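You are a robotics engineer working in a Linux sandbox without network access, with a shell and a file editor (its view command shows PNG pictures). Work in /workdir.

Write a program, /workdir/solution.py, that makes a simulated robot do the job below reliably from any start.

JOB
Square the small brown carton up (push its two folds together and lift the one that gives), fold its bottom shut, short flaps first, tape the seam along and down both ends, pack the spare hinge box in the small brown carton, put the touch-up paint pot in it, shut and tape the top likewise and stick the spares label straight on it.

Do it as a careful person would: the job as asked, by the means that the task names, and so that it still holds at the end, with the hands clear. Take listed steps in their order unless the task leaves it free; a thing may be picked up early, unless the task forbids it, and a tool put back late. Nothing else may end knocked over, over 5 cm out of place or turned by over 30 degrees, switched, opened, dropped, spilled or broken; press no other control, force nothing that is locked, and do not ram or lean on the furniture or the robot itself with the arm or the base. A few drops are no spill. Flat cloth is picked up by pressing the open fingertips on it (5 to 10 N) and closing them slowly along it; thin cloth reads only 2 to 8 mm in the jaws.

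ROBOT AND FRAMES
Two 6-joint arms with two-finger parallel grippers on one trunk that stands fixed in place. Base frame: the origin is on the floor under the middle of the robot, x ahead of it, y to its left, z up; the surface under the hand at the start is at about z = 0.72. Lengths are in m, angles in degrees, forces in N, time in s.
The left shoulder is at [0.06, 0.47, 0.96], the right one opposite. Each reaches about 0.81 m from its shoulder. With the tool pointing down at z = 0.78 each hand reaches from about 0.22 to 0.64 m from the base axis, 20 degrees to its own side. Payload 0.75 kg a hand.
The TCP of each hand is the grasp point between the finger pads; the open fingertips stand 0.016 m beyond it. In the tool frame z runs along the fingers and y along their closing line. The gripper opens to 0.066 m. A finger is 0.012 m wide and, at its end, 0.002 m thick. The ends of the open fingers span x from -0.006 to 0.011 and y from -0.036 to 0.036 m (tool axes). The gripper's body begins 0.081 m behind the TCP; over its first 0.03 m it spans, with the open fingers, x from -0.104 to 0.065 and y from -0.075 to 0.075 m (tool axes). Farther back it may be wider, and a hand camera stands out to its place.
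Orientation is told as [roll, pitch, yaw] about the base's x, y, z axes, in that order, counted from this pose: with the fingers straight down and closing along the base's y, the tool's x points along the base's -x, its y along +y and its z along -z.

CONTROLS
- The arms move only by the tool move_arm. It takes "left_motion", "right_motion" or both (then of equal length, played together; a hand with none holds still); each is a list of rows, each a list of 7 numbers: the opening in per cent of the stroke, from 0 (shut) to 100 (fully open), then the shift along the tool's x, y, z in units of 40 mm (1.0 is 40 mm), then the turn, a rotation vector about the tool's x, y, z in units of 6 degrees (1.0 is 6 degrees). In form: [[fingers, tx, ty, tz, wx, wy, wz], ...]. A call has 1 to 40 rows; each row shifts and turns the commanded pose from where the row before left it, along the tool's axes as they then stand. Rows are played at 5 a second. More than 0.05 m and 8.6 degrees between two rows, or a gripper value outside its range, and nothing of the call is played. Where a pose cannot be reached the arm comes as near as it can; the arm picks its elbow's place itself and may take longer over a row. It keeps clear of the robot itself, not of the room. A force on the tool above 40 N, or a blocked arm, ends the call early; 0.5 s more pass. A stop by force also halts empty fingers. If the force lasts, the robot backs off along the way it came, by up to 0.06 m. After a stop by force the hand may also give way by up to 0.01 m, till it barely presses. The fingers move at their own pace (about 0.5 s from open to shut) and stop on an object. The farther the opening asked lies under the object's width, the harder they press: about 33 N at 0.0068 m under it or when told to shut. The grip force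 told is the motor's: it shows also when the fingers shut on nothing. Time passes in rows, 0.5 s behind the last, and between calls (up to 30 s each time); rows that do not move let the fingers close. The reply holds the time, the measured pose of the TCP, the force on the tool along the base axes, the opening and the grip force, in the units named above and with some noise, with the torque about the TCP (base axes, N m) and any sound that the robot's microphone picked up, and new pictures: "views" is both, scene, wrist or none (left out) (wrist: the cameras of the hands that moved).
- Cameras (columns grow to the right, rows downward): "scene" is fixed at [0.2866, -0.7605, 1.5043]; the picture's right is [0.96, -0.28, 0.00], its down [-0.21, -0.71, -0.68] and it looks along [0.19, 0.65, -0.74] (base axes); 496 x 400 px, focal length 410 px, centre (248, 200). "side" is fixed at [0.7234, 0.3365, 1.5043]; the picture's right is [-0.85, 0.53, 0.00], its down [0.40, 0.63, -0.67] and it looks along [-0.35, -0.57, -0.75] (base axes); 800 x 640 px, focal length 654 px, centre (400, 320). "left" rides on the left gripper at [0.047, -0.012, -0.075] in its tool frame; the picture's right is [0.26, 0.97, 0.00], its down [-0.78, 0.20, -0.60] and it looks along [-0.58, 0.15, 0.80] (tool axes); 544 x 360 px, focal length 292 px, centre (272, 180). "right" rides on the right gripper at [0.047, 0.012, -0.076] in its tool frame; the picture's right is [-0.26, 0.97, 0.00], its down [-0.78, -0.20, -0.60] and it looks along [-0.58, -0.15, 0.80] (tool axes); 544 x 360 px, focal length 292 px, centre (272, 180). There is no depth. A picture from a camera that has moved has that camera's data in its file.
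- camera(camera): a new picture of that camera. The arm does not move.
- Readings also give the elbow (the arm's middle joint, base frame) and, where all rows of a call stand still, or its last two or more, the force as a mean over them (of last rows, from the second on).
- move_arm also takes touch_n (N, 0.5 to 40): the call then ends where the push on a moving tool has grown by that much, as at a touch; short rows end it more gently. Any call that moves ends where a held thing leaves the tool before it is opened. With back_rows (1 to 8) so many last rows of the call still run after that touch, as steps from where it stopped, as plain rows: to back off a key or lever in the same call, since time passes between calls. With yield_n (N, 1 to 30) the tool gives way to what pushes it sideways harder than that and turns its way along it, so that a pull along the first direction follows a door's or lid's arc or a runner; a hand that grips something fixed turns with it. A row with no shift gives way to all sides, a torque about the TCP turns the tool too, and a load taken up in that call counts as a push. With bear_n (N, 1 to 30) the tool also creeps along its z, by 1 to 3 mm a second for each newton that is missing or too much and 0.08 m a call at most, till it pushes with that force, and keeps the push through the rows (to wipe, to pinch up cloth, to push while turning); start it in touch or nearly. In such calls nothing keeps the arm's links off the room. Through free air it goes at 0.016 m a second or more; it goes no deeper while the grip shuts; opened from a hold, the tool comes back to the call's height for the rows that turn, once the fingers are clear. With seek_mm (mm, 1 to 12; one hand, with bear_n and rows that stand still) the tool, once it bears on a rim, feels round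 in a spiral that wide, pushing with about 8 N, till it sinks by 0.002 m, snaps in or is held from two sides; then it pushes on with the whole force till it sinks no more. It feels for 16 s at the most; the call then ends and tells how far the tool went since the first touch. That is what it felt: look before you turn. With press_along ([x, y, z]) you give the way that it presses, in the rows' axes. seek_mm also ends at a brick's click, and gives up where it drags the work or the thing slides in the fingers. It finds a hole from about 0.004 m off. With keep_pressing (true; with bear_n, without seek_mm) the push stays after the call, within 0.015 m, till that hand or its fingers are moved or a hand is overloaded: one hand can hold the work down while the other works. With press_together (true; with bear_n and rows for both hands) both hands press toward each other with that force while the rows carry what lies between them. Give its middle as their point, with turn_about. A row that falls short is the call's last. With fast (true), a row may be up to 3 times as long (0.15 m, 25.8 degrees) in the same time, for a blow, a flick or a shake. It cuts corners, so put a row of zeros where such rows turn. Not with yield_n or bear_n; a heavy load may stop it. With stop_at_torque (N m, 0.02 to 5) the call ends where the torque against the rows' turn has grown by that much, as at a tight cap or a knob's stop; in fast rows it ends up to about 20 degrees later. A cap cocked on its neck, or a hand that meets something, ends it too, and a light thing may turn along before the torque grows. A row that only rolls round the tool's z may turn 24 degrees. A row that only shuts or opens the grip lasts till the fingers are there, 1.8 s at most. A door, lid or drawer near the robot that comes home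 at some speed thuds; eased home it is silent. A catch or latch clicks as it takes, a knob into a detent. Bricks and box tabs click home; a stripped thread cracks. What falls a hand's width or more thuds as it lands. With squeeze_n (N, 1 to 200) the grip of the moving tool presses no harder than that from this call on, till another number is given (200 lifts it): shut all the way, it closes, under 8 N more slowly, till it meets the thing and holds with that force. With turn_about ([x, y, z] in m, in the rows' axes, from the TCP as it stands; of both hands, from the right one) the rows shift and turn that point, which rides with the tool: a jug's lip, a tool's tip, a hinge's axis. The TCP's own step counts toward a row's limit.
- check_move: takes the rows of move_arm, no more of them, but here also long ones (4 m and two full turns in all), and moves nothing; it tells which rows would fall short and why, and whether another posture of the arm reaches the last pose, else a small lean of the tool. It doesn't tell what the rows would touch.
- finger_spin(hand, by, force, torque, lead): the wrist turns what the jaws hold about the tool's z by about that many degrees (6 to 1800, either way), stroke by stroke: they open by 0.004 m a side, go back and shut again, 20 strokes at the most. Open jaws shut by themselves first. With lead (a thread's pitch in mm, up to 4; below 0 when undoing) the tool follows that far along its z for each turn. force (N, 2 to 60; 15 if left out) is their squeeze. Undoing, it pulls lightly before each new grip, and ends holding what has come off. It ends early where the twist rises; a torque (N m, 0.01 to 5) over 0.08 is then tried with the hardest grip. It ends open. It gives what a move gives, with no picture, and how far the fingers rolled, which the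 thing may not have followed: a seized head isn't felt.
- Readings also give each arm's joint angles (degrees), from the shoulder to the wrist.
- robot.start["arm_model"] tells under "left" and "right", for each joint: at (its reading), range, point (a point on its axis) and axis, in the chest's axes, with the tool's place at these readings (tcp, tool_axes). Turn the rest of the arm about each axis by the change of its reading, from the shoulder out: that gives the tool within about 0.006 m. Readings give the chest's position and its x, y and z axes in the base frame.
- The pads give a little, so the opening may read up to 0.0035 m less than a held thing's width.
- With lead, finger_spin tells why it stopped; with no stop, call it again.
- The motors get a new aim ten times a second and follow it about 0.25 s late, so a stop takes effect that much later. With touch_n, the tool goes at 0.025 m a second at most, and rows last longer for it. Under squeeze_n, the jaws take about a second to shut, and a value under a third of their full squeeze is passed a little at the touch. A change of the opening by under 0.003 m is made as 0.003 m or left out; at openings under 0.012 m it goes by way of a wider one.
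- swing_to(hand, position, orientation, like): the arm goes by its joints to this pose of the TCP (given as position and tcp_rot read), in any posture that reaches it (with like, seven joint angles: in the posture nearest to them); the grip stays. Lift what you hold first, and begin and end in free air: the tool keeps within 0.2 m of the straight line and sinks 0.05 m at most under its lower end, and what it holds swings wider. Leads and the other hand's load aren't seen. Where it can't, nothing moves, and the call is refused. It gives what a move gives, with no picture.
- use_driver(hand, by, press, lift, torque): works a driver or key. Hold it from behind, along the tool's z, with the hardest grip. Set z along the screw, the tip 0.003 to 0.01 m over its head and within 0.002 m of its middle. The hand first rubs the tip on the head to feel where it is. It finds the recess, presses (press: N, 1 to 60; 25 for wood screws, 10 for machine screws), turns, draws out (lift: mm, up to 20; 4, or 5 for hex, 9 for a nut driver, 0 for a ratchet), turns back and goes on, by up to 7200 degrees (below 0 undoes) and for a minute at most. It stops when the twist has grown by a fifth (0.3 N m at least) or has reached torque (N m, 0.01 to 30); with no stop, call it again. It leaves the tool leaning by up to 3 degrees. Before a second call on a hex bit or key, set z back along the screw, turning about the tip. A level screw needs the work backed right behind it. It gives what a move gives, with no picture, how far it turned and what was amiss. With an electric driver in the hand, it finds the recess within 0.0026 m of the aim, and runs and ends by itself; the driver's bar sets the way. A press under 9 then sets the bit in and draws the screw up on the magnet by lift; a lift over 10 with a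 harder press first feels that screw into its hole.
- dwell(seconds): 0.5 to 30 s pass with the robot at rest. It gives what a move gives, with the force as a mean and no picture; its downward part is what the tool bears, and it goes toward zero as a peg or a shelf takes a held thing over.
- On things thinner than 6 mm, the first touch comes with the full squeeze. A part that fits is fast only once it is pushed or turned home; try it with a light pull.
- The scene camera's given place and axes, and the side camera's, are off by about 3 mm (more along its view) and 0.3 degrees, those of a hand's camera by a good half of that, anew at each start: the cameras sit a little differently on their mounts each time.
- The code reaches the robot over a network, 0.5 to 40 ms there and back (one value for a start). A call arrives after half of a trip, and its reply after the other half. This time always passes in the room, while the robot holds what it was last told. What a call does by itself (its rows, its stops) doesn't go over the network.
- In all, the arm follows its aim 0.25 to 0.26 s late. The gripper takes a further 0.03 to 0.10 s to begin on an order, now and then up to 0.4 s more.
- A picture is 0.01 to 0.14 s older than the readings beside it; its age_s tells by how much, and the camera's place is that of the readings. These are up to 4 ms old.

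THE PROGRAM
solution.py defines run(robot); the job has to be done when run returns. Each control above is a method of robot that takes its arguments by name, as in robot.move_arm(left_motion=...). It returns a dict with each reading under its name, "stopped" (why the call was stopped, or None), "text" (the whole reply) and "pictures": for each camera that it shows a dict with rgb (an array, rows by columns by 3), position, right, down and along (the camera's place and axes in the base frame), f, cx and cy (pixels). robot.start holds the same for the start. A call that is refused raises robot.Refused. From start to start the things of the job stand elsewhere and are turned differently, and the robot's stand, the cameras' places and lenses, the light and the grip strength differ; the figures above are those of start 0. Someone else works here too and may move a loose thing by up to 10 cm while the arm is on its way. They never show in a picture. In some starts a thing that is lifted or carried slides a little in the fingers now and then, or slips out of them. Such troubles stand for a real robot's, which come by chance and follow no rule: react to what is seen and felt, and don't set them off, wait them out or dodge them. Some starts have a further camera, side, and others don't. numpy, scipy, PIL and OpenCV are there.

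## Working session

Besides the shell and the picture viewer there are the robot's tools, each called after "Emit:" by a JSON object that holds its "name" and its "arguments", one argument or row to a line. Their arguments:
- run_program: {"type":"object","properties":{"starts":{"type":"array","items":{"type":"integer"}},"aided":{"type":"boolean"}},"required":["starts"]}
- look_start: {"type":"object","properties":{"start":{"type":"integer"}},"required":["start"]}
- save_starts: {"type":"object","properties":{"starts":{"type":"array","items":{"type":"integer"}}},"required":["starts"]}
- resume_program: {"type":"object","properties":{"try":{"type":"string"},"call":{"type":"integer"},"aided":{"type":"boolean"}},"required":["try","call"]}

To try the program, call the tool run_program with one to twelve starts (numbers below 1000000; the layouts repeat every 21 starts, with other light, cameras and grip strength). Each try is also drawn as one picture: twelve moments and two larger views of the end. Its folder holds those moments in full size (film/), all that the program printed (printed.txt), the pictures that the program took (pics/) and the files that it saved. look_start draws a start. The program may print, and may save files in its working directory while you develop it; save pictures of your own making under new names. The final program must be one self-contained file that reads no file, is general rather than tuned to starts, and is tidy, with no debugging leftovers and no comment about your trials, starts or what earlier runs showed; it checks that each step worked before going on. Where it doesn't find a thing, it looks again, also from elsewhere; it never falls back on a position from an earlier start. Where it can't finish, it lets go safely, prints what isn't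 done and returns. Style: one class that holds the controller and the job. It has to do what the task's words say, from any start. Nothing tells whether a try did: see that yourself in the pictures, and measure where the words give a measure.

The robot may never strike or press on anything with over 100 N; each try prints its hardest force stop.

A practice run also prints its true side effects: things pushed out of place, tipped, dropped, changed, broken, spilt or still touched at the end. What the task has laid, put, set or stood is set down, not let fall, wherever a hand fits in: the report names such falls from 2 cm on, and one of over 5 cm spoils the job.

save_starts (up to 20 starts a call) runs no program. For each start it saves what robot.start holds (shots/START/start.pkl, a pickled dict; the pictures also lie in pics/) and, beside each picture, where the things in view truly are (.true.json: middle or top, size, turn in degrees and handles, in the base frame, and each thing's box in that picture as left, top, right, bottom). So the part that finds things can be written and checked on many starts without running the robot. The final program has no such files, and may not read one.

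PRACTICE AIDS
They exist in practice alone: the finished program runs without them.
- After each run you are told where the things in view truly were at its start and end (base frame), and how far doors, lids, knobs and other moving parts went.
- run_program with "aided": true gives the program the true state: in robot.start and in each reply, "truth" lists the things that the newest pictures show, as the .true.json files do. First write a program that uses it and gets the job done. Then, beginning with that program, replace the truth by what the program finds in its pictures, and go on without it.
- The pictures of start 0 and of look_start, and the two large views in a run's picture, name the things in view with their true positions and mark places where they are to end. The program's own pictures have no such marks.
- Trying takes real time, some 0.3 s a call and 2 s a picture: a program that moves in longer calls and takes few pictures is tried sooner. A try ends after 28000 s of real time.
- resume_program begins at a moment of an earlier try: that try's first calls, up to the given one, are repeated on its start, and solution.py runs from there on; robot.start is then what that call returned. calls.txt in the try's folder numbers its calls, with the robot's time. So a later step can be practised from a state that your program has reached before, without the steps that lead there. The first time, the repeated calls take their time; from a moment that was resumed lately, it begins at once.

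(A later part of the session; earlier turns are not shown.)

Emit:
{"name": "run_program", "arguments": {
  "starts": [60016,60017,60018,60019,60020,60021,60022,60023,60024,60025,60026,60027],
  "aided": true
}}

```text
start 60016: the program ran to its end; ended at 1025 s after 549 calls; force stops 0; side effects: none; picture: runs/101_start60016/film.png
truly, at the start (base frame, m): small brown carton middle [0.41, -0.105, 0.722], turned -90.0 degrees; spare hinge box middle [0.42, -0.46, 0.741], turned 0.0 degrees; small brown carton inside top [0.365, -0.105, 0.808], turned -90.0 degrees; touch-up paint pot middle [0.54, -0.46, 0.748], turned -90.0 degrees; spares label middle [0.494, 0.11, 0.795], turned -90.0 degrees; small brown carton left bottom flap middle [0.32, -0.07, 0.729], turned to 0.0 degrees (shut 90.0, open 0.0); small brown carton back bottom flap middle [0.316, -0.275, 0.732], turned to 0.0 degrees (shut 90.0, open 0.0); small brown carton right bottom flap middle [0.32, -0.31, 0.725], turned to -0.0 degrees (shut 90.0, open 0.0); small brown carton front bottom flap middle [0.316, -0.105, 0.722], turned to 0.0 degrees (shut 90.0, open 0.0); small brown carton back wall middle [0.41, -0.275, 0.732], turned to 178.0 degrees (shut 90.0, open 0.0); small brown carton left wall middle [0.41, -0.07, 0.729], turned to 2.0 degrees (shut 90.0, open 0.0); small brown carton back top flap middle [0.504, -0.275, 0.732], turned to 0.0 degrees (shut 90.0, open 0.0); label feeder middle [0.52, 0.11, 0.757], turned -90.0 degrees; small brown carton left top flap middle [0.5, -0.07, 0.729], turned to 0.0 degrees (shut 90.0, open 0.0); small brown carton front top flap middle [0.504, -0.105, 0.722], turned to 0.0 degrees (shut 90.0, open 0.0); red tape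 gun middle [0.421, -0.587, 0.749], turned 0.0 degrees
truly, at the end (base frame, m): small brown carton middle [0.344, -0.163, 0.772], turned 147.0 degrees; spare hinge box middle [0.369, -0.118, 0.744], turned -124.0 degrees; small brown carton inside top [0.391, -0.09, 0.728], turned 147.0 degrees; touch-up paint pot middle [0.413, -0.052, 0.751], turned -79.0 degrees; spares label middle [0.415, -0.05, 0.825], turned -123.0 degrees; small brown carton front top flap middle [0.368, -0.127, 0.823], turned to 90.2 degrees (shut 90.0, open 0.0); small brown carton left top flap middle [0.454, -0.133, 0.818], turned to 92.0 degrees (shut 90.0, open 0.0)
truly, parts that move: small brown carton left bottom flap turns from 90 (shut) to 0 (open) degrees: 0 at the start, 0 to 159.6 on the way, 93 at the end; small brown carton back bottom flap turns from 90 (shut) to 0 (open) degrees: 0 at the start, -0.6 to 90.4 on the way, 90 at the end; small brown carton right bottom flap turns from 90 (shut) to 0 (open) degrees: -0 at the start, -0 to 156.4 on the way, 89.8 at the end; small brown carton front bottom flap turns from 90 (shut) to 0 (open) degrees: 0 at the start, -1.9 to 90.4 on the way, 90 at the end; small brown carton back wall turns from 90 (shut) to 0 (open) degrees: 178 at the start, 45 to 178 on the way, 92.1 at the end; small brown carton left wall turns from 90 (shut) to 0 (open) degrees: 2 at the start, 2 to 135 on the way, 87.9 at the end; small brown carton back top flap turns from 90 (shut) to 0 (open) degrees: 0 at the start, -2 to 90.4 on the way, 90.3 at the end; small brown carton left top flap turns from 90 (shut) to 0 (open) degrees: 0 at the start, -0.9 to 155.9 on the way, 92 at the end
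#25 all [0 -1 0] box[2 1 0] feeder[3 0 0] gun[1 2 0] leaflet[4 1 0] pot[2 1 0]
#208 gun in hand [-80 -26 -10] 50.6 true [-82 -26 -8] 50.1 roller err [-2 0 0]
#442 gun in hand [-81 -25 -10] 50.5 true [-83 -26 -8] 50.5 roller err [-2 -2 2]
#543 label 0.0 0.37 [389 -88 -33][90 93 90 92] label[1 46 0] inhand[-175 81 230] y-123.0 t0
The carton is packed, taped and labelled.

start 60017: the program ran to its end; ended at 1062 s after 561 calls; force stops 0; side effects: none; picture: runs/101_start60017/film.png
truly, at the start (base frame, m): spare hinge box middle [0.42, -0.46, 0.741], turned 0.0 degrees; small brown carton inside top [0.365, -0.105, 0.808], turned -90.0 degrees; touch-up paint pot middle [0.54, -0.46, 0.748], turned -90.0 degrees; spares label middle [0.494, 0.11, 0.795], turned -90.0 degrees; small brown carton back wall middle [0.41, -0.275, 0.732], turned to 178.0 degrees (shut 90.0, open 0.0); small brown carton back top flap middle [0.504, -0.275, 0.732], turned to 0.0 degrees (shut 90.0, open 0.0); small brown carton back bottom flap middle [0.316, -0.275, 0.732], turned to 0.0 degrees (shut 90.0, open 0.0); small brown carton left bottom flap middle [0.32, -0.07, 0.729], turned to 0.0 degrees (shut 90.0, open 0.0); small brown carton left wall middle [0.41, -0.07, 0.729], turned to 2.0 degrees (shut 90.0, open 0.0); label feeder middle [0.52, 0.11, 0.757], turned -90.0 degrees; small brown carton front bottom flap middle [0.316, -0.105, 0.722], turned to 0.0 degrees (shut 90.0, open 0.0); red tape gun middle [0.421, -0.587, 0.749], turned 0.0 degrees; small brown carton left top flap middle [0.5, -0.07, 0.729], turned to 0.0 degrees (shut 90.0, open 0.0); small brown carton front top flap middle [0.504, -0.105, 0.722], turned to 0.0 degrees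 (shut 90.0, open 0.0); carton leaflet middle [0.72, -0.24, 0.853], turned -90.0 degrees
truly, at the end (base frame, m): small brown carton middle [0.34, -0.167, 0.772], turned 147.0 degrees; spare hinge box middle [0.37, -0.122, 0.744], turned -121.0 degrees; small brown carton inside top [0.387, -0.094, 0.728], turned 147.0 degrees; touch-up paint pot middle [0.409, -0.06, 0.751], turned -79.0 degrees; spares label middle [0.405, -0.055, 0.825], turned -123.0 degrees; small brown carton front top flap middle [0.364, -0.13, 0.823], turned to 90.2 degrees (shut 90.0, open 0.0); small brown carton left top flap middle [0.45, -0.136, 0.816], turned to 93.9 degrees (shut 90.0, open 0.0)
truly, parts that move: small brown carton back wall turns from 90 (shut) to 0 (open) degrees: 178 at the start, 45 to 178 on the way, 92 at the end; small brown carton back top flap turns from 90 (shut) to 0 (open) degrees: 0 at the start, -1.6 to 90.4 on the way, 90.4 at the end; small brown carton back bottom flap turns from 90 (shut) to 0 (open) degrees: 0 at the start, -3 to 90.4 on the way, 90 at the end; small brown carton left bottom flap turns from 90 (shut) to 0 (open) degrees: 0 at the start, 0 to 159.4 on the way, 93.1 at the end; small brown carton left wall turns from 90 (shut) to 0 (open) degrees: 2 at the start, 2 to 135 on the way, 88 at the end; small brown carton front bottom flap turns from 90 (shut) to 0 (open) degrees: 0 at the start, -3.3 to 90.5 on the way, 90 at the end; small brown carton left top flap turns from 90 (shut) to 0 (open) degrees: 0 at the start, -0.8 to 157 on the way, 93.9 at the end; small brown carton front top flap turns from 90 (shut) to 0 (open) degrees: 0 at the start, -0.4 to 90.4 on the way, 90.2 at the end
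#25 all [1 0 0] box[2 2 0] feeder[2 2 0] gun[3 3 -1] leaflet[4 2 0] pot[2 2 0]
#210 gun in hand [-80 -27 -10] 49.6 true [-82 -28 -10] 50.7 roller err [-2 -2 4]
#450 gun in hand [-79 -27 -11] 49.3 true [-81 -29 -10] 49.7 roller err [-2 -2 1]
#555 label 0.2 0.32 [385 -92 -33][90 94 90 94] label[-3 42 0] inhand[-191 61 225] y-123.0 t0
The carton is packed, taped and labelled.

start 60018: the program ran to its end; ended at 1160 s after 608 calls; force stops 0; side effects: none; picture: runs/101_start60018/film.png
truly, at the start (base frame, m): small brown carton middle [0.407, -0.115, 0.722], turned -96.0 degrees; spare hinge box middle [0.418, -0.448, 0.741], turned 14.0 degrees; small brown carton inside top [0.363, -0.11, 0.808], turned -96.0 degrees; touch-up paint pot middle [0.558, -0.436, 0.748], turned -112.0 degrees; spares label middle [0.467, 0.099, 0.795], turned -81.0 degrees; small brown carton left bottom flap middle [0.322, -0.07, 0.729], turned to 0.0 degrees (shut 90.0, open 0.0); small brown carton left wall middle [0.411, -0.08, 0.729], turned to 2.0 degrees (shut 90.0, open 0.0); small brown carton front bottom flap middle [0.314, -0.105, 0.722], turned to 0.0 degrees (shut 90.0, open 0.0); label feeder middle [0.493, 0.104, 0.757], turned -81.0 degrees; red tape gun middle [0.461, -0.593, 0.749], turned -10.0 degrees; small brown carton right top flap middle [0.475, -0.328, 0.725], turned to -0.0 degrees (shut 90.0, open 0.0); small brown carton left top flap middle [0.5, -0.089, 0.729], turned to 0.0 degrees (shut 90.0, open 0.0); small brown carton back wall middle [0.389, -0.284, 0.732], turned to 178.0 degrees (shut 90.0, open 0.0); small brown carton back top flap middle [0.482, -0.294, 0.732], turned to 0.0 degrees (shut 90.0, open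 0.0); small brown carton front top flap middle [0.501, -0.125, 0.722], turned to 0.0 degrees (shut 90.0, open 0.0); small brown carton back bottom flap middle [0.296, -0.274, 0.732], turned to 0.0 degrees (shut 90.0, open 0.0)
truly, at the end (base frame, m): small brown carton middle [0.347, -0.162, 0.772], turned 144.0 degrees; spare hinge box middle [0.373, -0.123, 0.744], turned -126.0 degrees; small brown carton inside top [0.398, -0.092, 0.728], turned 144.0 degrees; touch-up paint pot middle [0.421, -0.057, 0.751], turned -104.0 degrees; spares label middle [0.421, -0.053, 0.825], turned -125.0 degrees; small brown carton front top flap middle [0.372, -0.127, 0.823], turned to 90.2 degrees (shut 90.0, open 0.0); small brown carton left top flap middle [0.458, -0.137, 0.818], turned to 91.4 degrees (shut 90.0, open 0.0)
truly, parts that move: small brown carton left bottom flap turns from 90 (shut) to 0 (open) degrees: 0 at the start, 0 to 158.8 on the way, 91.8 at the end; small brown carton left wall turns from 90 (shut) to 0 (open) degrees: 2 at the start, 2 to 135 on the way, 87.9 at the end; small brown carton front bottom flap turns from 90 (shut) to 0 (open) degrees: 0 at the start, -3.4 to 90.4 on the way, 90 at the end; small brown carton right top flap turns from 90 (shut) to 0 (open) degrees: -0 at the start, -0 to 157.6 on the way, 95.2 at the end; small brown carton left top flap turns from 90 (shut) to 0 (open) degrees: 0 at the start, -0.4 to 155.8 on the way, 91.4 at the end; small brown carton back wall turns from 90 (shut) to 0 (open) degrees: 178 at the start, 45 to 178 on the way, 92.1 at the end; small brown carton back top flap turns from 90 (shut) to 0 (open) degrees: 0 at the start, -1.2 to 90.4 on the way, 90.4 at the end; small brown carton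 front top flap turns from 90 (shut) to 0 (open) degrees: 0 at the start, -0.2 to 90.3 on the way, 90.2 at the end
#25 all [3 -2 0] box[2 -1 -1] feeder[6 -2 0] gun[3 0 0] leaflet[5 -1 0] pot[2 -3 0]
#109 see square_up:1549 [339 -190 1] 91 off [0 -4 0] q [21 22 21] err [3 -1 0] 91 []
#141 see stand_up:1642 [338 -102 0] 90 off [-2 -2 0] q [22 22 22] err [3 -4 0] 89 []
#248 gun in hand [-82 -26 -11] 51.1 true [-84 -24 -8] 50.2 roller err [-2 2 0]
#497 gun in hand [-81 -26 -9] 52.1 true [-83 -24 -7] 51.2 roller err [-2 4 -1]
#602 label 1.0 0.38 [395 -90 -36][90 95 90 91] label[-1 45 0] inhand[-170 79 238] y-125.0 t0
The carton is packed, taped and labelled.

start 60019: the program ran to its end; ended at 1044 s after 568 calls; force stops 0; side effects: none; picture: runs/101_start60019/film.png
truly, at the start (base frame, m): spare hinge box middle [0.399, -0.408, 0.741], turned -171.0 degrees; small brown carton inside top [0.358, 0.013, 0.808], turned -100.0 degrees; touch-up paint pot middle [0.533, -0.387, 0.748], turned -106.0 degrees; spares label middle [0.528, 0.165, 0.795], turned -92.0 degrees; small brown carton left bottom flap middle [0.32, 0.056, 0.729], turned to 0.0 degrees (shut 90.0, open 0.0); small brown carton left wall middle [0.408, 0.04, 0.729], turned to 2.0 degrees (shut 90.0, open 0.0); small brown carton front bottom flap middle [0.31, 0.022, 0.722], turned to 0.0 degrees (shut 90.0, open 0.0); small brown carton left top flap middle [0.497, 0.024, 0.729], turned to 0.0 degrees (shut 90.0, open 0.0); small brown carton front top flap middle [0.494, -0.012, 0.722], turned to 0.0 degrees (shut 90.0, open 0.0); label feeder middle [0.554, 0.165, 0.757], turned -92.0 degrees; small brown carton back bottom flap middle [0.279, -0.145, 0.732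], turned to 0.0 degrees (shut 90.0, open 0.0); small brown carton back wall middle [0.371, -0.162, 0.732], turned to 178.0 degrees (shut 90.0, open 0.0); small brown carton right bottom flap middle [0.277, -0.18, 0.725], turned to -0.0 degrees (shut 90.0, open 0.0); small brown carton right wall middle [0.365, -0.196, 0.725], turned to 2.0 degrees (shut 90.0, open 0.0); small brown carton back top flap middle [0.464, -0.179, 0.732], turned to 0.0 degrees (shut 90.0, open 0.0); small brown carton right top flap middle [0.453, -0.213, 0.725], turned to -0.0 degrees (shut 90.0, open 0.0)
truly, at the end (base frame, m): small brown carton middle [0.329, -0.165, 0.772], turned 148.0 degrees; spare hinge box middle [0.355, -0.119, 0.744], turned 57.0 degrees; small brown carton inside top [0.376, -0.092, 0.728], turned 148.0 degrees; touch-up paint pot middle [0.399, -0.056, 0.751], turned -93.0 degrees; spares label middle [0.393, -0.055, 0.825], turned -121.0 degrees; small brown carton front top flap middle [0.352, -0.129, 0.823], turned to 90.2 degrees (shut 90.0, open 0.0); small brown carton left top flap middle [0.439, -0.134, 0.817], turned to 93.4 degrees (shut 90.0, open 0.0); red tape gun middle [0.431, -0.549, 0.749], turned 8.0 degrees
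truly, parts that move: small brown carton left bottom flap turns from 90 (shut) to 0 (open) degrees: 0 at the start, 0 to 159.5 on the way, 93.3 at the end; small brown carton left wall turns from 90 (shut) to 0 (open) degrees: 2 at the start, 2 to 135 on the way, 87.8 at the end; small brown carton front bottom flap turns from 90 (shut) to 0 (open) degrees: 0 at the start, -1.9 to 90.5 on the way, 90 at the end; small brown carton left top flap turns from 90 (shut) to 0 (open) degrees: 0 at the start, -0.5 to 155.9 on the way, 93.4 at the end; small brown carton front top flap turns from 90 (shut) to 0 (open) degrees: 0 at the start, -0.3 to 90.4 on the way, 90.2 at the end; small brown carton back bottom flap turns from 90 (shut) to 0 (open) degrees: 0 at the start, -2.6 to 90.4 on the way, 90 at the end; small brown carton back wall turns from 90 (shut) to 0 (open) degrees: 178 at the start, 45 to 178 on the way, 92.2 at the end; small brown carton right bottom flap turns from 90 (shut) to 0 (open) degrees: -0 at the start, -0 to 157.8 on the way, 90.6 at the end
#25 all [1 1 0] box[3 1 2] feeder[2 3 0] gun[3 4 -1] leaflet[3 4 0] pot[3 3 0]
#216 gun in hand [-82 -26 -7] 51.7 true [-81 -27 -8] 51.9 roller err [0 -2 0]
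#459 gun in hand [-80 -26 -8] 51.5 true [-80 -27 -8] 51.3 roller err [0 -2 -2]
#562 label 1.5 0.28 [373 -90 -32][90 91 90 93] label[-2 41 0] inhand[-183 75 230] y-121.0 t0
The carton is packed, taped and labelled.

start 60020: the program ran to its end; ended at 1060 s after 582 calls; force stops 0; side effects: none; picture: runs/101_start60020/film.png
truly, at the start (base frame, m): small brown carton middle [0.425, -0.112, 0.722], turned -84.0 degrees; spare hinge box middle [0.476, -0.432, 0.741], turned 1.0 degrees; small brown carton inside top [0.38, -0.116, 0.808], turned -84.0 degrees; touch-up paint pot middle [0.567, -0.426, 0.748], turned -100.0 degrees; spares label middle [0.535, 0.168, 0.795], turned -101.0 degrees; small brown carton back bottom flap middle [0.349, -0.291, 0.732], turned to 0.0 degrees (shut 90.0, open 0.0); small brown carton back wall middle [0.442, -0.281, 0.732], turned to 178.0 degrees (shut 90.0, open 0.0); small brown carton front bottom flap middle [0.331, -0.122, 0.722], turned to 0.0 degrees (shut 90.0, open 0.0); small brown carton right top flap middle [0.536, -0.306, 0.725], turned to -0.0 degrees (shut 90.0, open 0.0); small brown carton back top flap middle [0.536, -0.271, 0.732], turned to 0.0 degrees (shut 90.0, open 0.0); small brown carton left bottom flap middle [0.332, -0.086, 0.729], turned to 0.0 degrees (shut 90.0, open 0.0); small brown carton left wall middle [0.421, -0.077, 0.729], turned to 2.0 degrees (shut 90.0, open 0.0); small brown carton front top flap middle [0.518, -0.102, 0.722], turned to 0.0 degrees (shut 90.0, open 0.0); small brown carton left top flap middle [0.511, -0.068, 0.729], turned to 0.0 degrees (shut 90.0, open 0.0); red tape gun middle [0.573, -0.568, 0.749], turned 1.0 degrees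; label feeder middle [0.56, 0.163, 0.757], turned -101.0 degrees
truly, at the end (base frame, m): small brown carton middle [0.346, -0.164, 0.772], turned 148.0 degrees; spare hinge box middle [0.374, -0.117, 0.744], turned -123.0 degrees; small brown carton inside top [0.393, -0.091, 0.728], turned 148.0 degrees; touch-up paint pot middle [0.413, -0.05, 0.751], turned -87.0 degrees; spares label middle [0.413, -0.05, 0.825], turned -122.0 degrees; small brown carton front top flap middle [0.37, -0.127, 0.823], turned to 90.2 degrees (shut 90.0, open 0.0); small brown carton left top flap middle [0.456, -0.132, 0.816], turned to 94.5 degrees (shut 90.0, open 0.0)
truly, parts that move: small brown carton back bottom flap turns from 90 (shut) to 0 (open) degrees: 0 at the start, -2.3 to 90.5 on the way, 90 at the end; small brown carton back wall turns from 90 (shut) to 0 (open) degrees: 178 at the start, 45 to 178 on the way, 92.1 at the end; small brown carton front bottom flap turns from 90 (shut) to 0 (open) degrees: 0 at the start, -0.5 to 90.5 on the way, 90 at the end; small brown carton right top flap turns from 90 (shut) to 0 (open) degrees: -0 at the start, -0 to 156.3 on the way, 94.3 at the end; small brown carton back top flap turns from 90 (shut) to 0 (open) degrees: 0 at the start, -0.3 to 90.4 on the way, 90.4 at the end; small brown carton left bottom flap turns from 90 (shut) to 0 (open) degrees: 0 at the start, 0 to 161.3 on the way, 93.5 at the end; small brown carton left wall turns from 90 (shut) to 0 (open) degrees: 2 at the start, 2 to 135 on the way, 87.9 at the end; small brown carton front top flap turns from 90 (shut) to 0 (open) degrees: 0 at the start, -0.7 to 90.4 on the way, 90.2 at the end
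#25 all [2 -2 0] box[2 0 -1] feeder[4 -1 -1] gun[2 1 0] leaflet[5 -2 -1] pot[2 -1 0]
#206 gun in hand [-82 -27 -9] 43.6 true [-83 -27 -9] 43.8 roller err [-1 1 1]
#463 gun in hand [-82 -27 -6] 51.9 true [-83 -27 -6] 51.8 roller err [-1 1 -1]
#576 label -0.4 0.42 [390 -88 -33][90 94 90 94] label[-2 45 0] inhand[-176 56 234] y-122.0 t0
The carton is packed, taped and labelled.

start 60021: the program ran to its end; ended at 1106 s after 605 calls; force stops 0; side effects: none; picture: runs/101_start60021/film.png
truly, at the start (base frame, m): spare hinge box middle [0.443, -0.416, 0.741], turned -30.0 degrees; small brown carton inside top [0.423, -0.069, 0.808], turned -88.0 degrees; touch-up paint pot middle [0.592, -0.429, 0.748], turned -98.0 degrees; spares label middle [0.524, 0.15, 0.795], turned -95.0 degrees; small brown carton left bottom flap middle [0.377, -0.035, 0.729], turned to 0.0 degrees (shut 90.0, open 0.0); small brown carton front bottom flap middle [0.374, -0.071, 0.722], turned to 0.0 degrees (shut 90.0, open 0.0); small brown carton left wall middle [0.467, -0.032, 0.729], turned to 2.0 degrees (shut 90.0, open 0.0); label feeder middle [0.55, 0.148, 0.757], turned -95.0 degrees; small brown carton back bottom flap middle [0.379, -0.24, 0.732], turned to 0.0 degrees (shut 90.0, open 0.0); small brown carton back wall middle [0.473, -0.237, 0.732], turned to 178.0 degrees (shut 90.0, open 0.0); small brown carton left top flap middle [0.557, -0.03, 0.729], turned to 0.0 degrees (shut 90.0, open 0.0); red tape gun middle [0.434, -0.54, 0.749], turned 1.0 degrees; small brown carton front top flap middle [0.562, -0.065, 0.722], turned to 0.0 degrees (shut 90.0, open 0.0); small brown carton back top flap middle [0.567, -0.234, 0.732],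 turned to 0.0 degrees (shut 90.0, open 0.0); carton leaflet middle [0.746, -0.192, 0.853], turned -90.0 degrees
truly, at the end (base frame, m): small brown carton middle [0.342, -0.16, 0.772], turned 147.0 degrees; spare hinge box middle [0.368, -0.12, 0.744], turned -123.0 degrees; small brown carton inside top [0.389, -0.087, 0.728], turned 147.0 degrees; touch-up paint pot middle [0.414, -0.05, 0.751], turned -83.0 degrees; spares label middle [0.41, -0.049, 0.825], turned -123.0 degrees; small brown carton front top flap middle [0.366, -0.124, 0.823], turned to 90.2 degrees (shut 90.0, open 0.0); small brown carton left top flap middle [0.452, -0.129, 0.817], turned to 92.7 degrees (shut 90.0, open 0.0); red tape gun middle [0.44, -0.539, 0.749], turned 1.0 degrees
truly, parts that move: small brown carton left bottom flap turns from 90 (shut) to 0 (open) degrees: 0 at the start, 0 to 160.2 on the way, 89.8 at the end; small brown carton front bottom flap turns from 90 (shut) to 0 (open) degrees: 0 at the start, -4.1 to 90.5 on the way, 90 at the end; small brown carton left wall turns from 90 (shut) to 0 (open) degrees: 2 at the start, 2 to 135 on the way, 88 at the end; small brown carton back bottom flap turns from 90 (shut) to 0 (open) degrees: 0 at the start, -2.2 to 90.4 on the way, 90 at the end; small brown carton back wall turns from 90 (shut) to 0 (open) degrees: 178 at the start, 45 to 178 on the way, 92 at the end; small brown carton left top flap turns from 90 (shut) to 0 (open) degrees: 0 at the start, -0.6 to 155.5 on the way, 92.7 at the end; small brown carton front top flap turns from 90 (shut) to 0 (open) degrees: 0 at the start, -0.6 to 90.4 on the way, 90.2 at the end; small brown carton back top flap turns from 90 (shut) to 0 (open) degrees: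 0 at the start, -1.7 to 90.3 on the way, 90.3 at the end
#25 all [2 -3 0] box[2 -2 0] feeder[5 -2 0] gun[2 -1 -1] leaflet[4 -4 0] pot[1 -3 0]
#202 gun in hand [-84 -28 -3] 52.7 true [-84 -24 -1] 55.1 roller err [-1 2 10]
#337 STOP grasp:2109 stopped in row 5 (right hand): the held thing left the tool; the commanded pose is now the
#337 RECOVER ['pack:2141', 'put_in:2163', 'grasp:2109', 'move:1017', 'play:2393', 'play:998', 'take_stop:827'] C[340 -171 772] 176 t90 w88
Mishap: the pot has slipped out of the fingers.
#361 STOP grasp:2109 stopped in row 6 (right hand): the held thing left the tool; the commanded pose is now the
#361 RECOVER ['pack:2141', 'put_in:2163', 'grasp:2109', 'move:1017', 'play:2393', 'play:998', 'take_stop:827'] C[340 -171 772] 176 t90 w88
Mishap: the pot has slipped out of the fingers.
#490 gun in hand [-81 -28 -9] 51.1 true [-80 -24 -7] 51.0 roller err [1 5 2]
#599 label -0.6 0.34 [386 -85 -33][90 91 90 93] label[0 43 0] inhand[-162 70 239] y-123.0 t0
The carton is packed, taped and labelled.

start 60022: the program ran to its end; ended at 1083 s after 581 calls; force stops 0; side effects: none; picture: runs/101_start60022/film.png
truly, at the start (base frame, m): small brown carton middle [0.385, -0.038, 0.722], turned -92.0 degrees; spare hinge box middle [0.443, -0.416, 0.741], turned 110.0 degrees; small brown carton inside top [0.34, -0.036, 0.808], turned -92.0 degrees; touch-up paint pot middle [0.538, -0.431, 0.748], turned -97.0 degrees; spares label middle [0.533, 0.148, 0.795], turned -72.0 degrees; small brown carton left bottom flap middle [0.296, 0.001, 0.729], turned to 0.0 degrees (shut 90.0, open 0.0); small brown carton back wall middle [0.378, -0.208, 0.732], turned to 178.0 degrees (shut 90.0, open 0.0); small brown carton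 front bottom flap middle [0.291, -0.034, 0.722], turned to 0.0 degrees (shut 90.0, open 0.0); small brown carton left wall middle [0.386, -0.003, 0.729], turned to 2.0 degrees (shut 90.0, open 0.0); small brown carton back bottom flap middle [0.285, -0.204, 0.732], turned to 0.0 degrees (shut 90.0, open 0.0); small brown carton back top flap middle [0.472, -0.211, 0.732], turned to 0.0 degrees (shut 90.0, open 0.0); small brown carton right top flap middle [0.467, -0.246, 0.725], turned to -0.0 degrees (shut 90.0, open 0.0); small brown carton left top flap middle [0.476, -0.006, 0.729], turned to 0.0 degrees (shut 90.0, open 0.0); small brown carton front top flap middle [0.478, -0.041, 0.722], turned to 0.0 degrees (shut 90.0, open 0.0); label feeder middle [0.558, 0.156, 0.757], turned -72.0 degrees
truly, at the end (base frame, m): small brown carton middle [0.341, -0.161, 0.772], turned 146.0 degrees; spare hinge box middle [0.368, -0.119, 0.744], turned 57.0 degrees; small brown carton inside top [0.389, -0.088, 0.728], turned 146.0 degrees; touch-up paint pot middle [0.413, -0.051, 0.751], turned -85.0 degrees; spares label middle [0.409, -0.053, 0.825], turned -123.0 degrees; small brown carton front top flap middle [0.365, -0.125, 0.823], turned to 90.2 degrees (shut 90.0, open 0.0); small brown carton left top flap middle [0.451, -0.132, 0.818], turned to 91.7 degrees (shut 90.0, open 0.0)
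truly, parts that move: small brown carton left bottom flap turns from 90 (shut) to 0 (open) degrees: 0 at the start, -0.3 to 160.4 on the way, 91.9 at the end; small brown carton back wall turns from 90 (shut) to 0 (open) degrees: 178 at the start, 45 to 178 on the way, 92.2 at the end; small brown carton front bottom flap turns from 90 (shut) to 0 (open) degrees: 0 at the start, -3.2 to 90.5 on the way, 90 at the end; small brown carton left wall turns from 90 (shut) to 0 (open) degrees: 2 at the start, 2 to 135 on the way, 87.8 at the end; small brown carton back bottom flap turns from 90 (shut) to 0 (open) degrees: 0 at the start, -1.9 to 90.4 on the way, 90 at the end; small brown carton back top flap turns from 90 (shut) to 0 (open) degrees: 0 at the start, -1.6 to 90.4 on the way, 90.3 at the end; small brown carton right top flap turns from 90 (shut) to 0 (open) degrees: -0 at the start, -0 to 157.6 on the way, 93.1 at the end; small brown carton left top flap turns from 90 (shut) to 0 (open) degrees: 0 at the start, -0.1 to 155.5 on the way, 91.7 at the end
#25 all [1 -1 0] box[3 0 1] feeder[2 3 2] gun[5 2 0] leaflet[5 3 1] pot[4 0 0]
#236 gun in hand [-81 -28 -8] 48.0 true [-81 -28 -8] 48.6 roller err [0 -2 3]
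#469 gun in hand [-80 -27 -9] 49.8 true [-81 -27 -7] 49.8 roller err [-1 0 2]
#575 label -0.1 0.34 [386 -86 -34][90 93 90 92] label[0 40 0] inhand[-186 81 230] y-123.0 t0
The carton is packed, taped and labelled.

start 60023: the program ran to its end; ended at 1044 s after 570 calls; force stops 0; side effects: none; picture: runs/101_start60023/film.png
truly, at the start (base frame, m): small brown carton middle [0.46, -0.055, 0.722], turned -90.0 degrees; spare hinge box middle [0.439, -0.411, 0.741], turned 108.0 degrees; small brown carton inside top [0.415, -0.055, 0.808], turned -90.0 degrees; touch-up paint pot middle [0.59, -0.41, 0.748], turned -90.0 degrees; spares label middle [0.544, 0.16, 0.795], turned -90.0 degrees; small brown carton right bottom flap middle [0.37, -0.26, 0.725], turned to -0.0 degrees (shut 90.0, open 0.0); small brown carton back bottom flap middle [0.366, -0.225, 0.732], turned to 0.0 degrees (shut 90.0, open 0.0); small brown carton right wall middle [0.46, -0.26, 0.725], turned to 2.0 degrees (shut 90.0, open 0.0); small brown carton back wall middle [0.46, -0.225, 0.732], turned to 178.0 degrees (shut 90.0, open 0.0); small brown carton left bottom flap middle [0.37, -0.02, 0.729], turned to 0.0 degrees (shut 90.0, open 0.0); small brown carton right top flap middle [0.55, -0.26, 0.725], turned to -0.0 degrees (shut 90.0, open 0.0); small brown carton back top flap middle [0.554, -0.225, 0.732], turned to 0.0 degrees (shut 90.0, open 0.0); small brown carton front bottom flap middle [0.366, -0.055, 0.722], turned to 0.0 degrees (shut 90.0, open 0.0); red tape gun middle [0.471, -0.537, 0.749], turned 0.0 degrees; small brown carton left wall middle [0.46, -0.02, 0.729], turned to 2.0 degrees (shut 90.0, open 0.0); small brown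 carton left top flap middle [0.55, -0.02, 0.729], turned to 0.0 degrees (shut 90.0, open 0.0)
truly, at the end (base frame, m): small brown carton middle [0.336, -0.171, 0.772], turned 147.0 degrees; spare hinge box middle [0.361, -0.129, 0.744], turned 55.0 degrees; small brown carton inside top [0.384, -0.099, 0.728], turned 147.0 degrees; touch-up paint pot middle [0.408, -0.065, 0.751], turned -79.0 degrees; spares label middle [0.399, -0.065, 0.825], turned -124.0 degrees; small brown carton front top flap middle [0.36, -0.135, 0.823], turned to 90.2 degrees (shut 90.0, open 0.0); small brown carton left top flap middle [0.446, -0.142, 0.817], turned to 93.4 degrees (shut 90.0, open 0.0)
truly, parts that move: small brown carton right bottom flap turns from 90 (shut) to 0 (open) degrees: -0 at the start, -0.4 to 157.8 on the way, 89.7 at the end; small brown carton back bottom flap turns from 90 (shut) to 0 (open) degrees: 0 at the start, -3.6 to 90.5 on the way, 90 at the end; small brown carton right wall turns from 90 (shut) to 0 (open) degrees: 2 at the start, 2 to 135 on the way, 87.8 at the end; small brown carton back wall turns from 90 (shut) to 0 (open) degrees: 178 at the start, 45 to 178 on the way, 92.2 at the end; small brown carton left bottom flap turns from 90 (shut) to 0 (open) degrees: 0 at the start, 0 to 161.5 on the way, 94.1 at the end; small brown carton right top flap turns from 90 (shut) to 0 (open) degrees: -0 at the start, -0 to 155.5 on the way, 92.8 at the end; small brown carton back top flap turns from 90 (shut) to 0 (open) degrees: 0 at the start, -1.5 to 90.4 on the way, 90.3 at the end; small brown carton front bottom flap turns from 90 (shut) to 0 (open) degrees: 0 at the start, -3.9 to 90.5 on the way, 90 at the end
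#25 all [2 -1 0] box[5 1 0] feeder[3 2 2] gun[5 3 -1] leaflet[5 4 0] pot[5 1 0]
#203 gun in hand [-85 -27 -4] 55.7 true [-83 -26 -5] 55.6 roller err [1 2 -1]
#329 still pot 0.03 [-30 56 0]
#329 RECOVER ['pack:2141', 'put_in:2163', 'grasp:2098'] C[352 -173 772] 175 t90 w88
Mishap: the pot has been moved.
#458 gun in hand [-83 -27 -10] 52.2 true [-82 -26 -11] 51.6 roller err [1 0 -4]
#564 label -0.4 0.37 [382 -97 -33][90 93 90 93] label[-3 36 0] inhand[-178 76 237] y-124.0 t0
The carton is packed, taped and labelled.

start 60024: the program ran to its end; ended at 1037 s after 554 calls; force stops 0; side effects: none; picture: runs/101_start60024/film.png
truly, at the start (base frame, m): small brown carton middle [0.452, -0.046, 0.722], turned -85.0 degrees; spare hinge box middle [0.46, -0.405, 0.741], turned -77.0 degrees; small brown carton inside top [0.407, -0.05, 0.808], turned -85.0 degrees; touch-up paint pot middle [0.595, -0.399, 0.748], turned -89.0 degrees; spares label middle [0.578, 0.16, 0.795], turned -94.0 degrees; small brown carton left bottom flap middle [0.359, -0.018, 0.729], turned to 0.0 degrees (shut 90.0, open 0.0); small brown carton front bottom flap middle [0.358, -0.054, 0.722], turned to 0.0 degrees (shut 90.0, open 0.0); small brown carton right bottom flap middle [0.379, -0.258, 0.725], turned to -0.0 degrees (shut 90.0, open 0.0); small brown carton right wall middle [0.469, -0.25, 0.725], turned to 2.0 degrees (shut 90.0, open 0.0); small brown carton back bottom flap middle [0.372, -0.223, 0.732], turned to 0.0 degrees (shut 90.0, open 0.0); small brown carton back wall middle [0.466, -0.215, 0.732], turned to 178.0 degrees (shut 90.0, open 0.0); small brown carton left wall middle [0.449, -0.011, 0.729], turned to 2.0 degrees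 (shut 90.0, open 0.0); small brown carton right top flap middle [0.558, -0.243, 0.725], turned to -0.0 degrees (shut 90.0, open 0.0); small brown carton back top flap middle [0.559, -0.207, 0.732], turned to 0.0 degrees (shut 90.0, open 0.0); red tape gun middle [0.509, -0.561, 0.749], turned -9.0 degrees; small brown carton left top flap middle [0.538, -0.003, 0.729], turned to 0.0 degrees (shut 90.0, open 0.0)
truly, at the end (base frame, m): small brown carton middle [0.34, -0.159, 0.772], turned 146.0 degrees; spare hinge box middle [0.363, -0.118, 0.744], turned -125.0 degrees; small brown carton inside top [0.388, -0.087, 0.728], turned 146.0 degrees; touch-up paint pot middle [0.411, -0.046, 0.751], turned -79.0 degrees; spares label middle [0.404, -0.054, 0.825], turned -125.0 degrees; small brown carton front top flap middle [0.364, -0.123, 0.823], turned to 90.2 degrees (shut 90.0, open 0.0); small brown carton left top flap middle [0.45, -0.13, 0.817], turned to 93.1 degrees (shut 90.0, open 0.0)
truly, parts that move: small brown carton left bottom flap turns from 90 (shut) to 0 (open) degrees: 0 at the start, 0 to 160.4 on the way, 90.6 at the end; small brown carton front bottom flap turns from 90 (shut) to 0 (open) degrees: 0 at the start, -0.7 to 90.4 on the way, 90 at the end; small brown carton right bottom flap turns from 90 (shut) to 0 (open) degrees: -0 at the start, -0.1 to 159.2 on the way, 89.9 at the end; small brown carton right wall turns from 90 (shut) to 0 (open) degrees: 2 at the start, 2 to 135 on the way, 87.9 at the end; small brown carton back bottom flap turns from 90 (shut) to 0 (open) degrees: 0 at the start, -1.5 to 90.4 on the way, 90 at the end; small brown carton back wall turns from 90 (shut) to 0 (open) degrees: 178 at the start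, 45 to 178 on the way, 92.1 at the end; small brown carton left wall turns from 90 (shut) to 0 (open) degrees: 2 at the start, 2 to 135 on the way, 87.9 at the end; small brown carton right top flap turns from 90 (shut) to 0 (open) degrees: -0 at the start, -0 to 155.8 on the way, 93.4 at the end
#25 all [0 -5 0] box[-2 -3 0] feeder[5 -3 0] gun[-2 -1 0] leaflet[2 -5 0] pot[-1 -4 0]
#198 gun in hand [-82 -25 -11] 50.7 true [-83 -24 -6] 49.7 roller err [-1 2 2]
#441 gun in hand [-82 -24 -10] 51.1 true [-83 -23 -5] 50.5 roller err [-1 0 3]
#548 label -2.1 0.36 [386 -85 -34][90 93 90 93] label[-2 36 0] inhand[-160 83 240] y-125.0 t0
The carton is packed, taped and labelled.

start 60025: the program ran to its end; ended at 1057 s after 557 calls; force stops 0; side effects: none; picture: runs/101_start60025/film.png
truly, at the start (base frame, m): spare hinge box middle [0.392, -0.448, 0.741], turned 49.0 degrees; small brown carton inside top [0.319, -0.1, 0.808], turned -76.0 degrees; touch-up paint pot middle [0.536, -0.436, 0.748], turned -85.0 degrees; spares label middle [0.521, 0.103, 0.795], turned -86.0 degrees; small brown carton right bottom flap middle [0.325, -0.31, 0.725], turned to -0.0 degrees (shut 90.0, open 0.0); small brown carton back bottom flap middle [0.312, -0.277, 0.732], turned to 0.0 degrees (shut 90.0, open 0.0); small brown carton right wall middle [0.412, -0.288, 0.725], turned to 2.0 degrees (shut 90.0, open 0.0); small brown carton back wall middle [0.403, -0.254, 0.732], turned to 178.0 degrees (shut 90.0, open 0.0); small brown carton left bottom flap middle [0.266, -0.077, 0.729], turned to 0.0 degrees (shut 90.0, open 0.0); small brown carton left wall middle [0.354, -0.055, 0.729], turned to 2.0 degrees (shut 90.0, open 0.0); small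 brown carton front bottom flap middle [0.271, -0.112, 0.722], turned to 0.0 degrees (shut 90.0, open 0.0); small brown carton left top flap middle [0.441, -0.033, 0.729], turned to 0.0 degrees (shut 90.0, open 0.0); small brown carton right top flap middle [0.499, -0.266, 0.725], turned to -0.0 degrees (shut 90.0, open 0.0); small brown carton back top flap middle [0.494, -0.231, 0.732], turned to 0.0 degrees (shut 90.0, open 0.0); small brown carton front top flap middle [0.453, -0.066, 0.722], turned to 0.0 degrees (shut 90.0, open 0.0); red tape gun middle [0.44, -0.59, 0.749], turned 1.0 degrees
truly, at the end (base frame, m): small brown carton middle [0.345, -0.157, 0.772], turned 143.0 degrees; spare hinge box middle [0.372, -0.121, 0.744], turned 54.0 degrees; small brown carton inside top [0.397, -0.088, 0.728], turned 143.0 degrees; touch-up paint pot middle [0.418, -0.053, 0.751], turned -78.0 degrees; spares label middle [0.417, -0.053, 0.825], turned -127.0 degrees; small brown carton front top flap middle [0.371, -0.123, 0.823], turned to 90.2 degrees (shut 90.0, open 0.0); small brown carton left top flap middle [0.457, -0.134, 0.817], turned to 93.2 degrees (shut 90.0, open 0.0)
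truly, parts that move: small brown carton right bottom flap turns from 90 (shut) to 0 (open) degrees: -0 at the start, -0.2 to 158.9 on the way, 89.8 at the end; small brown carton back bottom flap turns from 90 (shut) to 0 (open) degrees: 0 at the start, -1.6 to 90.5 on the way, 90 at the end; small brown carton right wall turns from 90 (shut) to 0 (open) degrees: 2 at the start, 2 to 135 on the way, 87.8 at the end; small brown carton back wall turns from 90 (shut) to 0 (open) degrees: 178 at the start, 45 to 178 on the way, 92.2 at the end; small brown carton left bottom flap turns from 90 (shut) to 0 (open) degrees: 0 at the start, 0 to 160.6 on the way, 93.9 at the end; small brown carton left wall turns from 90 (shut) to 0 (open) degrees: 2 at the start, 2 to 135 on the way, 87.8 at the end; small brown carton front bottom flap turns from 90 (shut) to 0 (open) degrees: 0 at the start, 0 to 90.5 on the way, 90 at the end; small brown carton left top flap turns from 90 (shut) to 0 (open) degrees: 0 at the start, -0.6 to 155.7 on the way, 93.2 at the end
#25 all [1 -4 0] box[-3 -2 -2] feeder[3 -3 0] gun[-1 0 -1] leaflet[0 -3 0] pot[-2 -2 0]
#212 gun in hand [-81 -27 -9] 50.3 true [-81 -24 -5] 51.3 roller err [0 0 7]
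#447 gun in hand [-83 -27 -1] 39.0 true [-78 -24 -3] 39.0 roller err [5 2 -2]
#551 label 0.8 0.31 [394 -86 -36][90 95 90 93] label[-1 40 0] inhand[-166 85 238] y-127.0 t0
The carton is packed, taped and labelled.

start 60026: the program ran to its end; ended at 1160 s after 631 calls; force stops 0; side effects: none; picture: runs/101_start60026/film.png
truly, at the start (base frame, m): small brown carton middle [0.46, -0.055, 0.722], turned -90.0 degrees; spare hinge box middle [0.426, -0.416, 0.741], turned 162.0 degrees; small brown carton inside top [0.415, -0.055, 0.808], turned -90.0 degrees; touch-up paint pot middle [0.59, -0.41, 0.748], turned -90.0 degrees; spares label middle [0.544, 0.16, 0.795], turned -90.0 degrees; small brown carton left bottom flap middle [0.37, -0.02, 0.729], turned to 0.0 degrees (shut 90.0, open 0.0); small brown carton back wall middle [0.46, -0.225, 0.732], turned to 178.0 degrees (shut 90.0, open 0.0); small brown carton front bottom flap middle [0.366, -0.055, 0.722], turned to 0.0 degrees (shut 90.0, open 0.0); small brown carton left wall middle [0.46, -0.02, 0.729], turned to 2.0 degrees (shut 90.0, open 0.0); small brown carton back top flap middle [0.554, -0.225, 0.732], turned to 0.0 degrees (shut 90.0, open 0.0); small brown carton back bottom flap middle [0.366, -0.225, 0.732], turned to 0.0 degrees (shut 90.0, open 0.0); red tape gun middle [0.471, -0.537, 0.749], turned 0.0 degrees; small brown carton left top flap middle [0.55, -0.02, 0.729], turned to 0.0 degrees (shut 90.0, open 0.0); label feeder middle [0.57, 0.16, 0.757], turned -90.0 degrees; small brown carton front top flap middle [0.554, -0.055, 0.722], turned to 0.0 degrees (shut 90.0, open 0.0); carton leaflet middle [0.77, -0.19, 0.853], turned -90.0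 degrees
truly, at the end (base frame, m): small brown carton middle [0.34, -0.167, 0.772], turned 146.0 degrees; spare hinge box middle [0.365, -0.128, 0.744], turned 56.0 degrees; small brown carton inside top [0.388, -0.096, 0.728], turned 146.0 degrees; touch-up paint pot middle [0.414, -0.058, 0.751], turned -81.0 degrees; spares label middle [0.41, -0.056, 0.825], turned -123.0 degrees; small brown carton front top flap middle [0.364, -0.132, 0.823], turned to 90.3 degrees (shut 90.0, open 0.0); small brown carton left top flap middle [0.452, -0.139, 0.817], turned to 92.5 degrees (shut 90.0, open 0.0)
truly, parts that move: small brown carton left bottom flap turns from 90 (shut) to 0 (open) degrees: 0 at the start, 0 to 160.6 on the way, 92.5 at the end; small brown carton back wall turns from 90 (shut) to 0 (open) degrees: 178 at the start, 45 to 178 on the way, 91 at the end; small brown carton front bottom flap turns from 90 (shut) to 0 (open) degrees: 0 at the start, -2.9 to 90.6 on the way, 90 at the end; small brown carton left wall turns from 90 (shut) to 0 (open) degrees: 2 at the start, 2 to 135 on the way, 89 at the end; small brown carton back top flap turns from 90 (shut) to 0 (open) degrees: 0 at the start, -2.1 to 90.5 on the way, 90.5 at the end; small brown carton back bottom flap turns from 90 (shut) to 0 (open) degrees: 0 at the start, -2.9 to 90.5 on the way, 90 at the end; small brown carton left top flap turns from 90 (shut) to 0 (open) degrees: 0 at the start, -0.7 to 153.9 on the way, 92.5 at the end; small brown carton front top flap turns from 90 (shut) to 0 (open) degrees: 0 at the start, -0.3 to 90.4 on the way, 90.3 at the end
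#25 all [5 3 1] box[10 4 0] feeder[4 6 0] gun[11 6 0] leaflet[10 8 1] pot[10 6 0]
#160 see fold_long_flaps:1775 [352 -72 -26] 92 off [14 8 2] q [23 23] 0:89/25 2:3/28 err [13 8 4] 88 [90 97 1 93]
#198 gun in hand [-86 -27 -15] 48.8 true [-87 -23 -22] 47.9 roller err [-1 1 -10]
#250 tape 0.02 0.03
#250 tape -0.02 0.08
#250 tape 0.05 0.01
#250 tape -0.05 0.04
#250 tape 0.08 0.08
#250 tape -0.08 0.01
#250 tape -0.11 0.02
#250 tape -0.1365 0.01
#250 tape -0.1585 0.02
#257 thing grasp_gun:1833 find:1301 gun 3 32 err[12 6 0] t0
#276 gun in hand [-84 -27 -3] 56.1 true [-85 -23 -10] 55.8 roller err [-2 3 -8]
#499 thing grasp_gun:1833 find:1301 gun 3 34 err[12 5 0] t0
#518 gun in hand [-81 -27 -10] 52.1 true [-82 -24 -18] 51.6 roller err [-1 3 -9]
#625 label 0.6 0.37 [387 -94 -34][90 95 90 92] label[-3 45 0] inhand[-185 71 232] y-123.0 t0
The carton is packed, taped and labelled.

start 60027: the program ran to its end; ended at 1055 s after 562 calls; force stops 0; side effects: none; picture: runs/101_start60027/film.png
truly, at the start (base frame, m): spare hinge box middle [0.505, -0.4, 0.741], turned 66.0 degrees; small brown carton inside top [0.396, -0.076, 0.808], turned -78.0 degrees; touch-up paint pot middle [0.596, -0.422, 0.748], turned -95.0 degrees; spares label middle [0.545, 0.156, 0.795], turned -77.0 degrees; small brown carton left bottom flap middle [0.344, -0.051, 0.729], turned to 0.0 degrees (shut 90.0, open 0.0); small brown carton back bottom flap middle [0.384, -0.252, 0.732], turned to 0.0 degrees (shut 90.0, open 0.0); small brown carton right bottom flap middle [0.396, -0.286, 0.725], turned to -0.0 degrees (shut 90.0, open 0.0); small brown carton front bottom flap middle [0.348, -0.086, 0.722], turned to 0.0 degrees (shut 90.0, open 0.0); small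 brown carton left wall middle [0.432, -0.032, 0.729], turned to 2.0 degrees (shut 90.0, open 0.0); small brown carton back wall middle [0.476, -0.232, 0.732], turned to 178.0 degrees (shut 90.0, open 0.0); small brown carton left top flap middle [0.52, -0.013, 0.729], turned to 0.0 degrees (shut 90.0, open 0.0); small brown carton back top flap middle [0.567, -0.212, 0.732], turned to 0.0 degrees (shut 90.0, open 0.0); small brown carton right top flap middle [0.571, -0.247, 0.725], turned to -0.0 degrees (shut 90.0, open 0.0); small brown carton front top flap middle [0.531, -0.046, 0.722], turned to 0.0 degrees (shut 90.0, open 0.0); label feeder middle [0.57, 0.162, 0.757], turned -77.0 degrees
truly, at the end (base frame, m): small brown carton middle [0.34, -0.161, 0.772], turned 148.0 degrees; spare hinge box middle [0.365, -0.116, 0.744], turned -123.0 degrees; small brown carton inside top [0.387, -0.088, 0.728], turned 148.0 degrees; touch-up paint pot middle [0.409, -0.05, 0.751], turned -83.0 degrees; spares label middle [0.411, -0.051, 0.825], turned -121.0 degrees; small brown carton front top flap middle [0.363, -0.125, 0.823], turned to 90.2 degrees (shut 90.0, open 0.0); small brown carton left top flap middle [0.45, -0.13, 0.817], turned to 93.2 degrees (shut 90.0, open 0.0)
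truly, parts that move: small brown carton left bottom flap turns from 90 (shut) to 0 (open) degrees: 0 at the start, 0 to 160.7 on the way, 93.9 at the end; small brown carton back bottom flap turns from 90 (shut) to 0 (open) degrees: 0 at the start, -1.6 to 90.5 on the way, 90 at the end; small brown carton right bottom flap turns from 90 (shut) to 0 (open) degrees: -0 at the start, -0 to 157.8 on the way, 90.4 at the end; small brown carton front bottom flap turns from 90 (shut) to 0 (open) degrees: 0 at the start, -1.5 to 90.5 on the way, 90 at the end; small brown carton left wall turns from 90 (shut) to 0 (open) degrees: 2 at the start, 2 to 135 on the way, 87.8 at the end; small brown carton back wall turns from 90 (shut) to 0 (open) degrees: 178 at the start, 45 to 178 on the way, 92.2 at the end; small brown carton left top flap turns from 90 (shut) to 0 (open) degrees: 0 at the start, -0.3 to 155.2 on the way, 93.2 at the end; small brown carton back top flap turns from 90 (shut) to 0 (open) degrees: 0 at the start, -0.8 to 90.4 on the way, 90.4 at the end
#25 all [1 -2 0] box[-2 -1 2] feeder[3 -2 0] gun[-2 1 -1] leaflet[2 -2 0] pot[-1 -2 0]
#207 gun in hand [-82 -25 -5] 39.6 true [-80 -24 -2] 41.0 roller err [1 -1 7]
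#451 gun in hand [-83 -25 -9] 39.9 true [-83 -24 -4] 40.1 roller err [0 0 5]
#556 label 2.4 0.37 [384 -86 -32][90 94 90 93] label[4 44 0] inhand[-173 83 236] y-121.0 t0
The carton is packed, taped and labelled.
```

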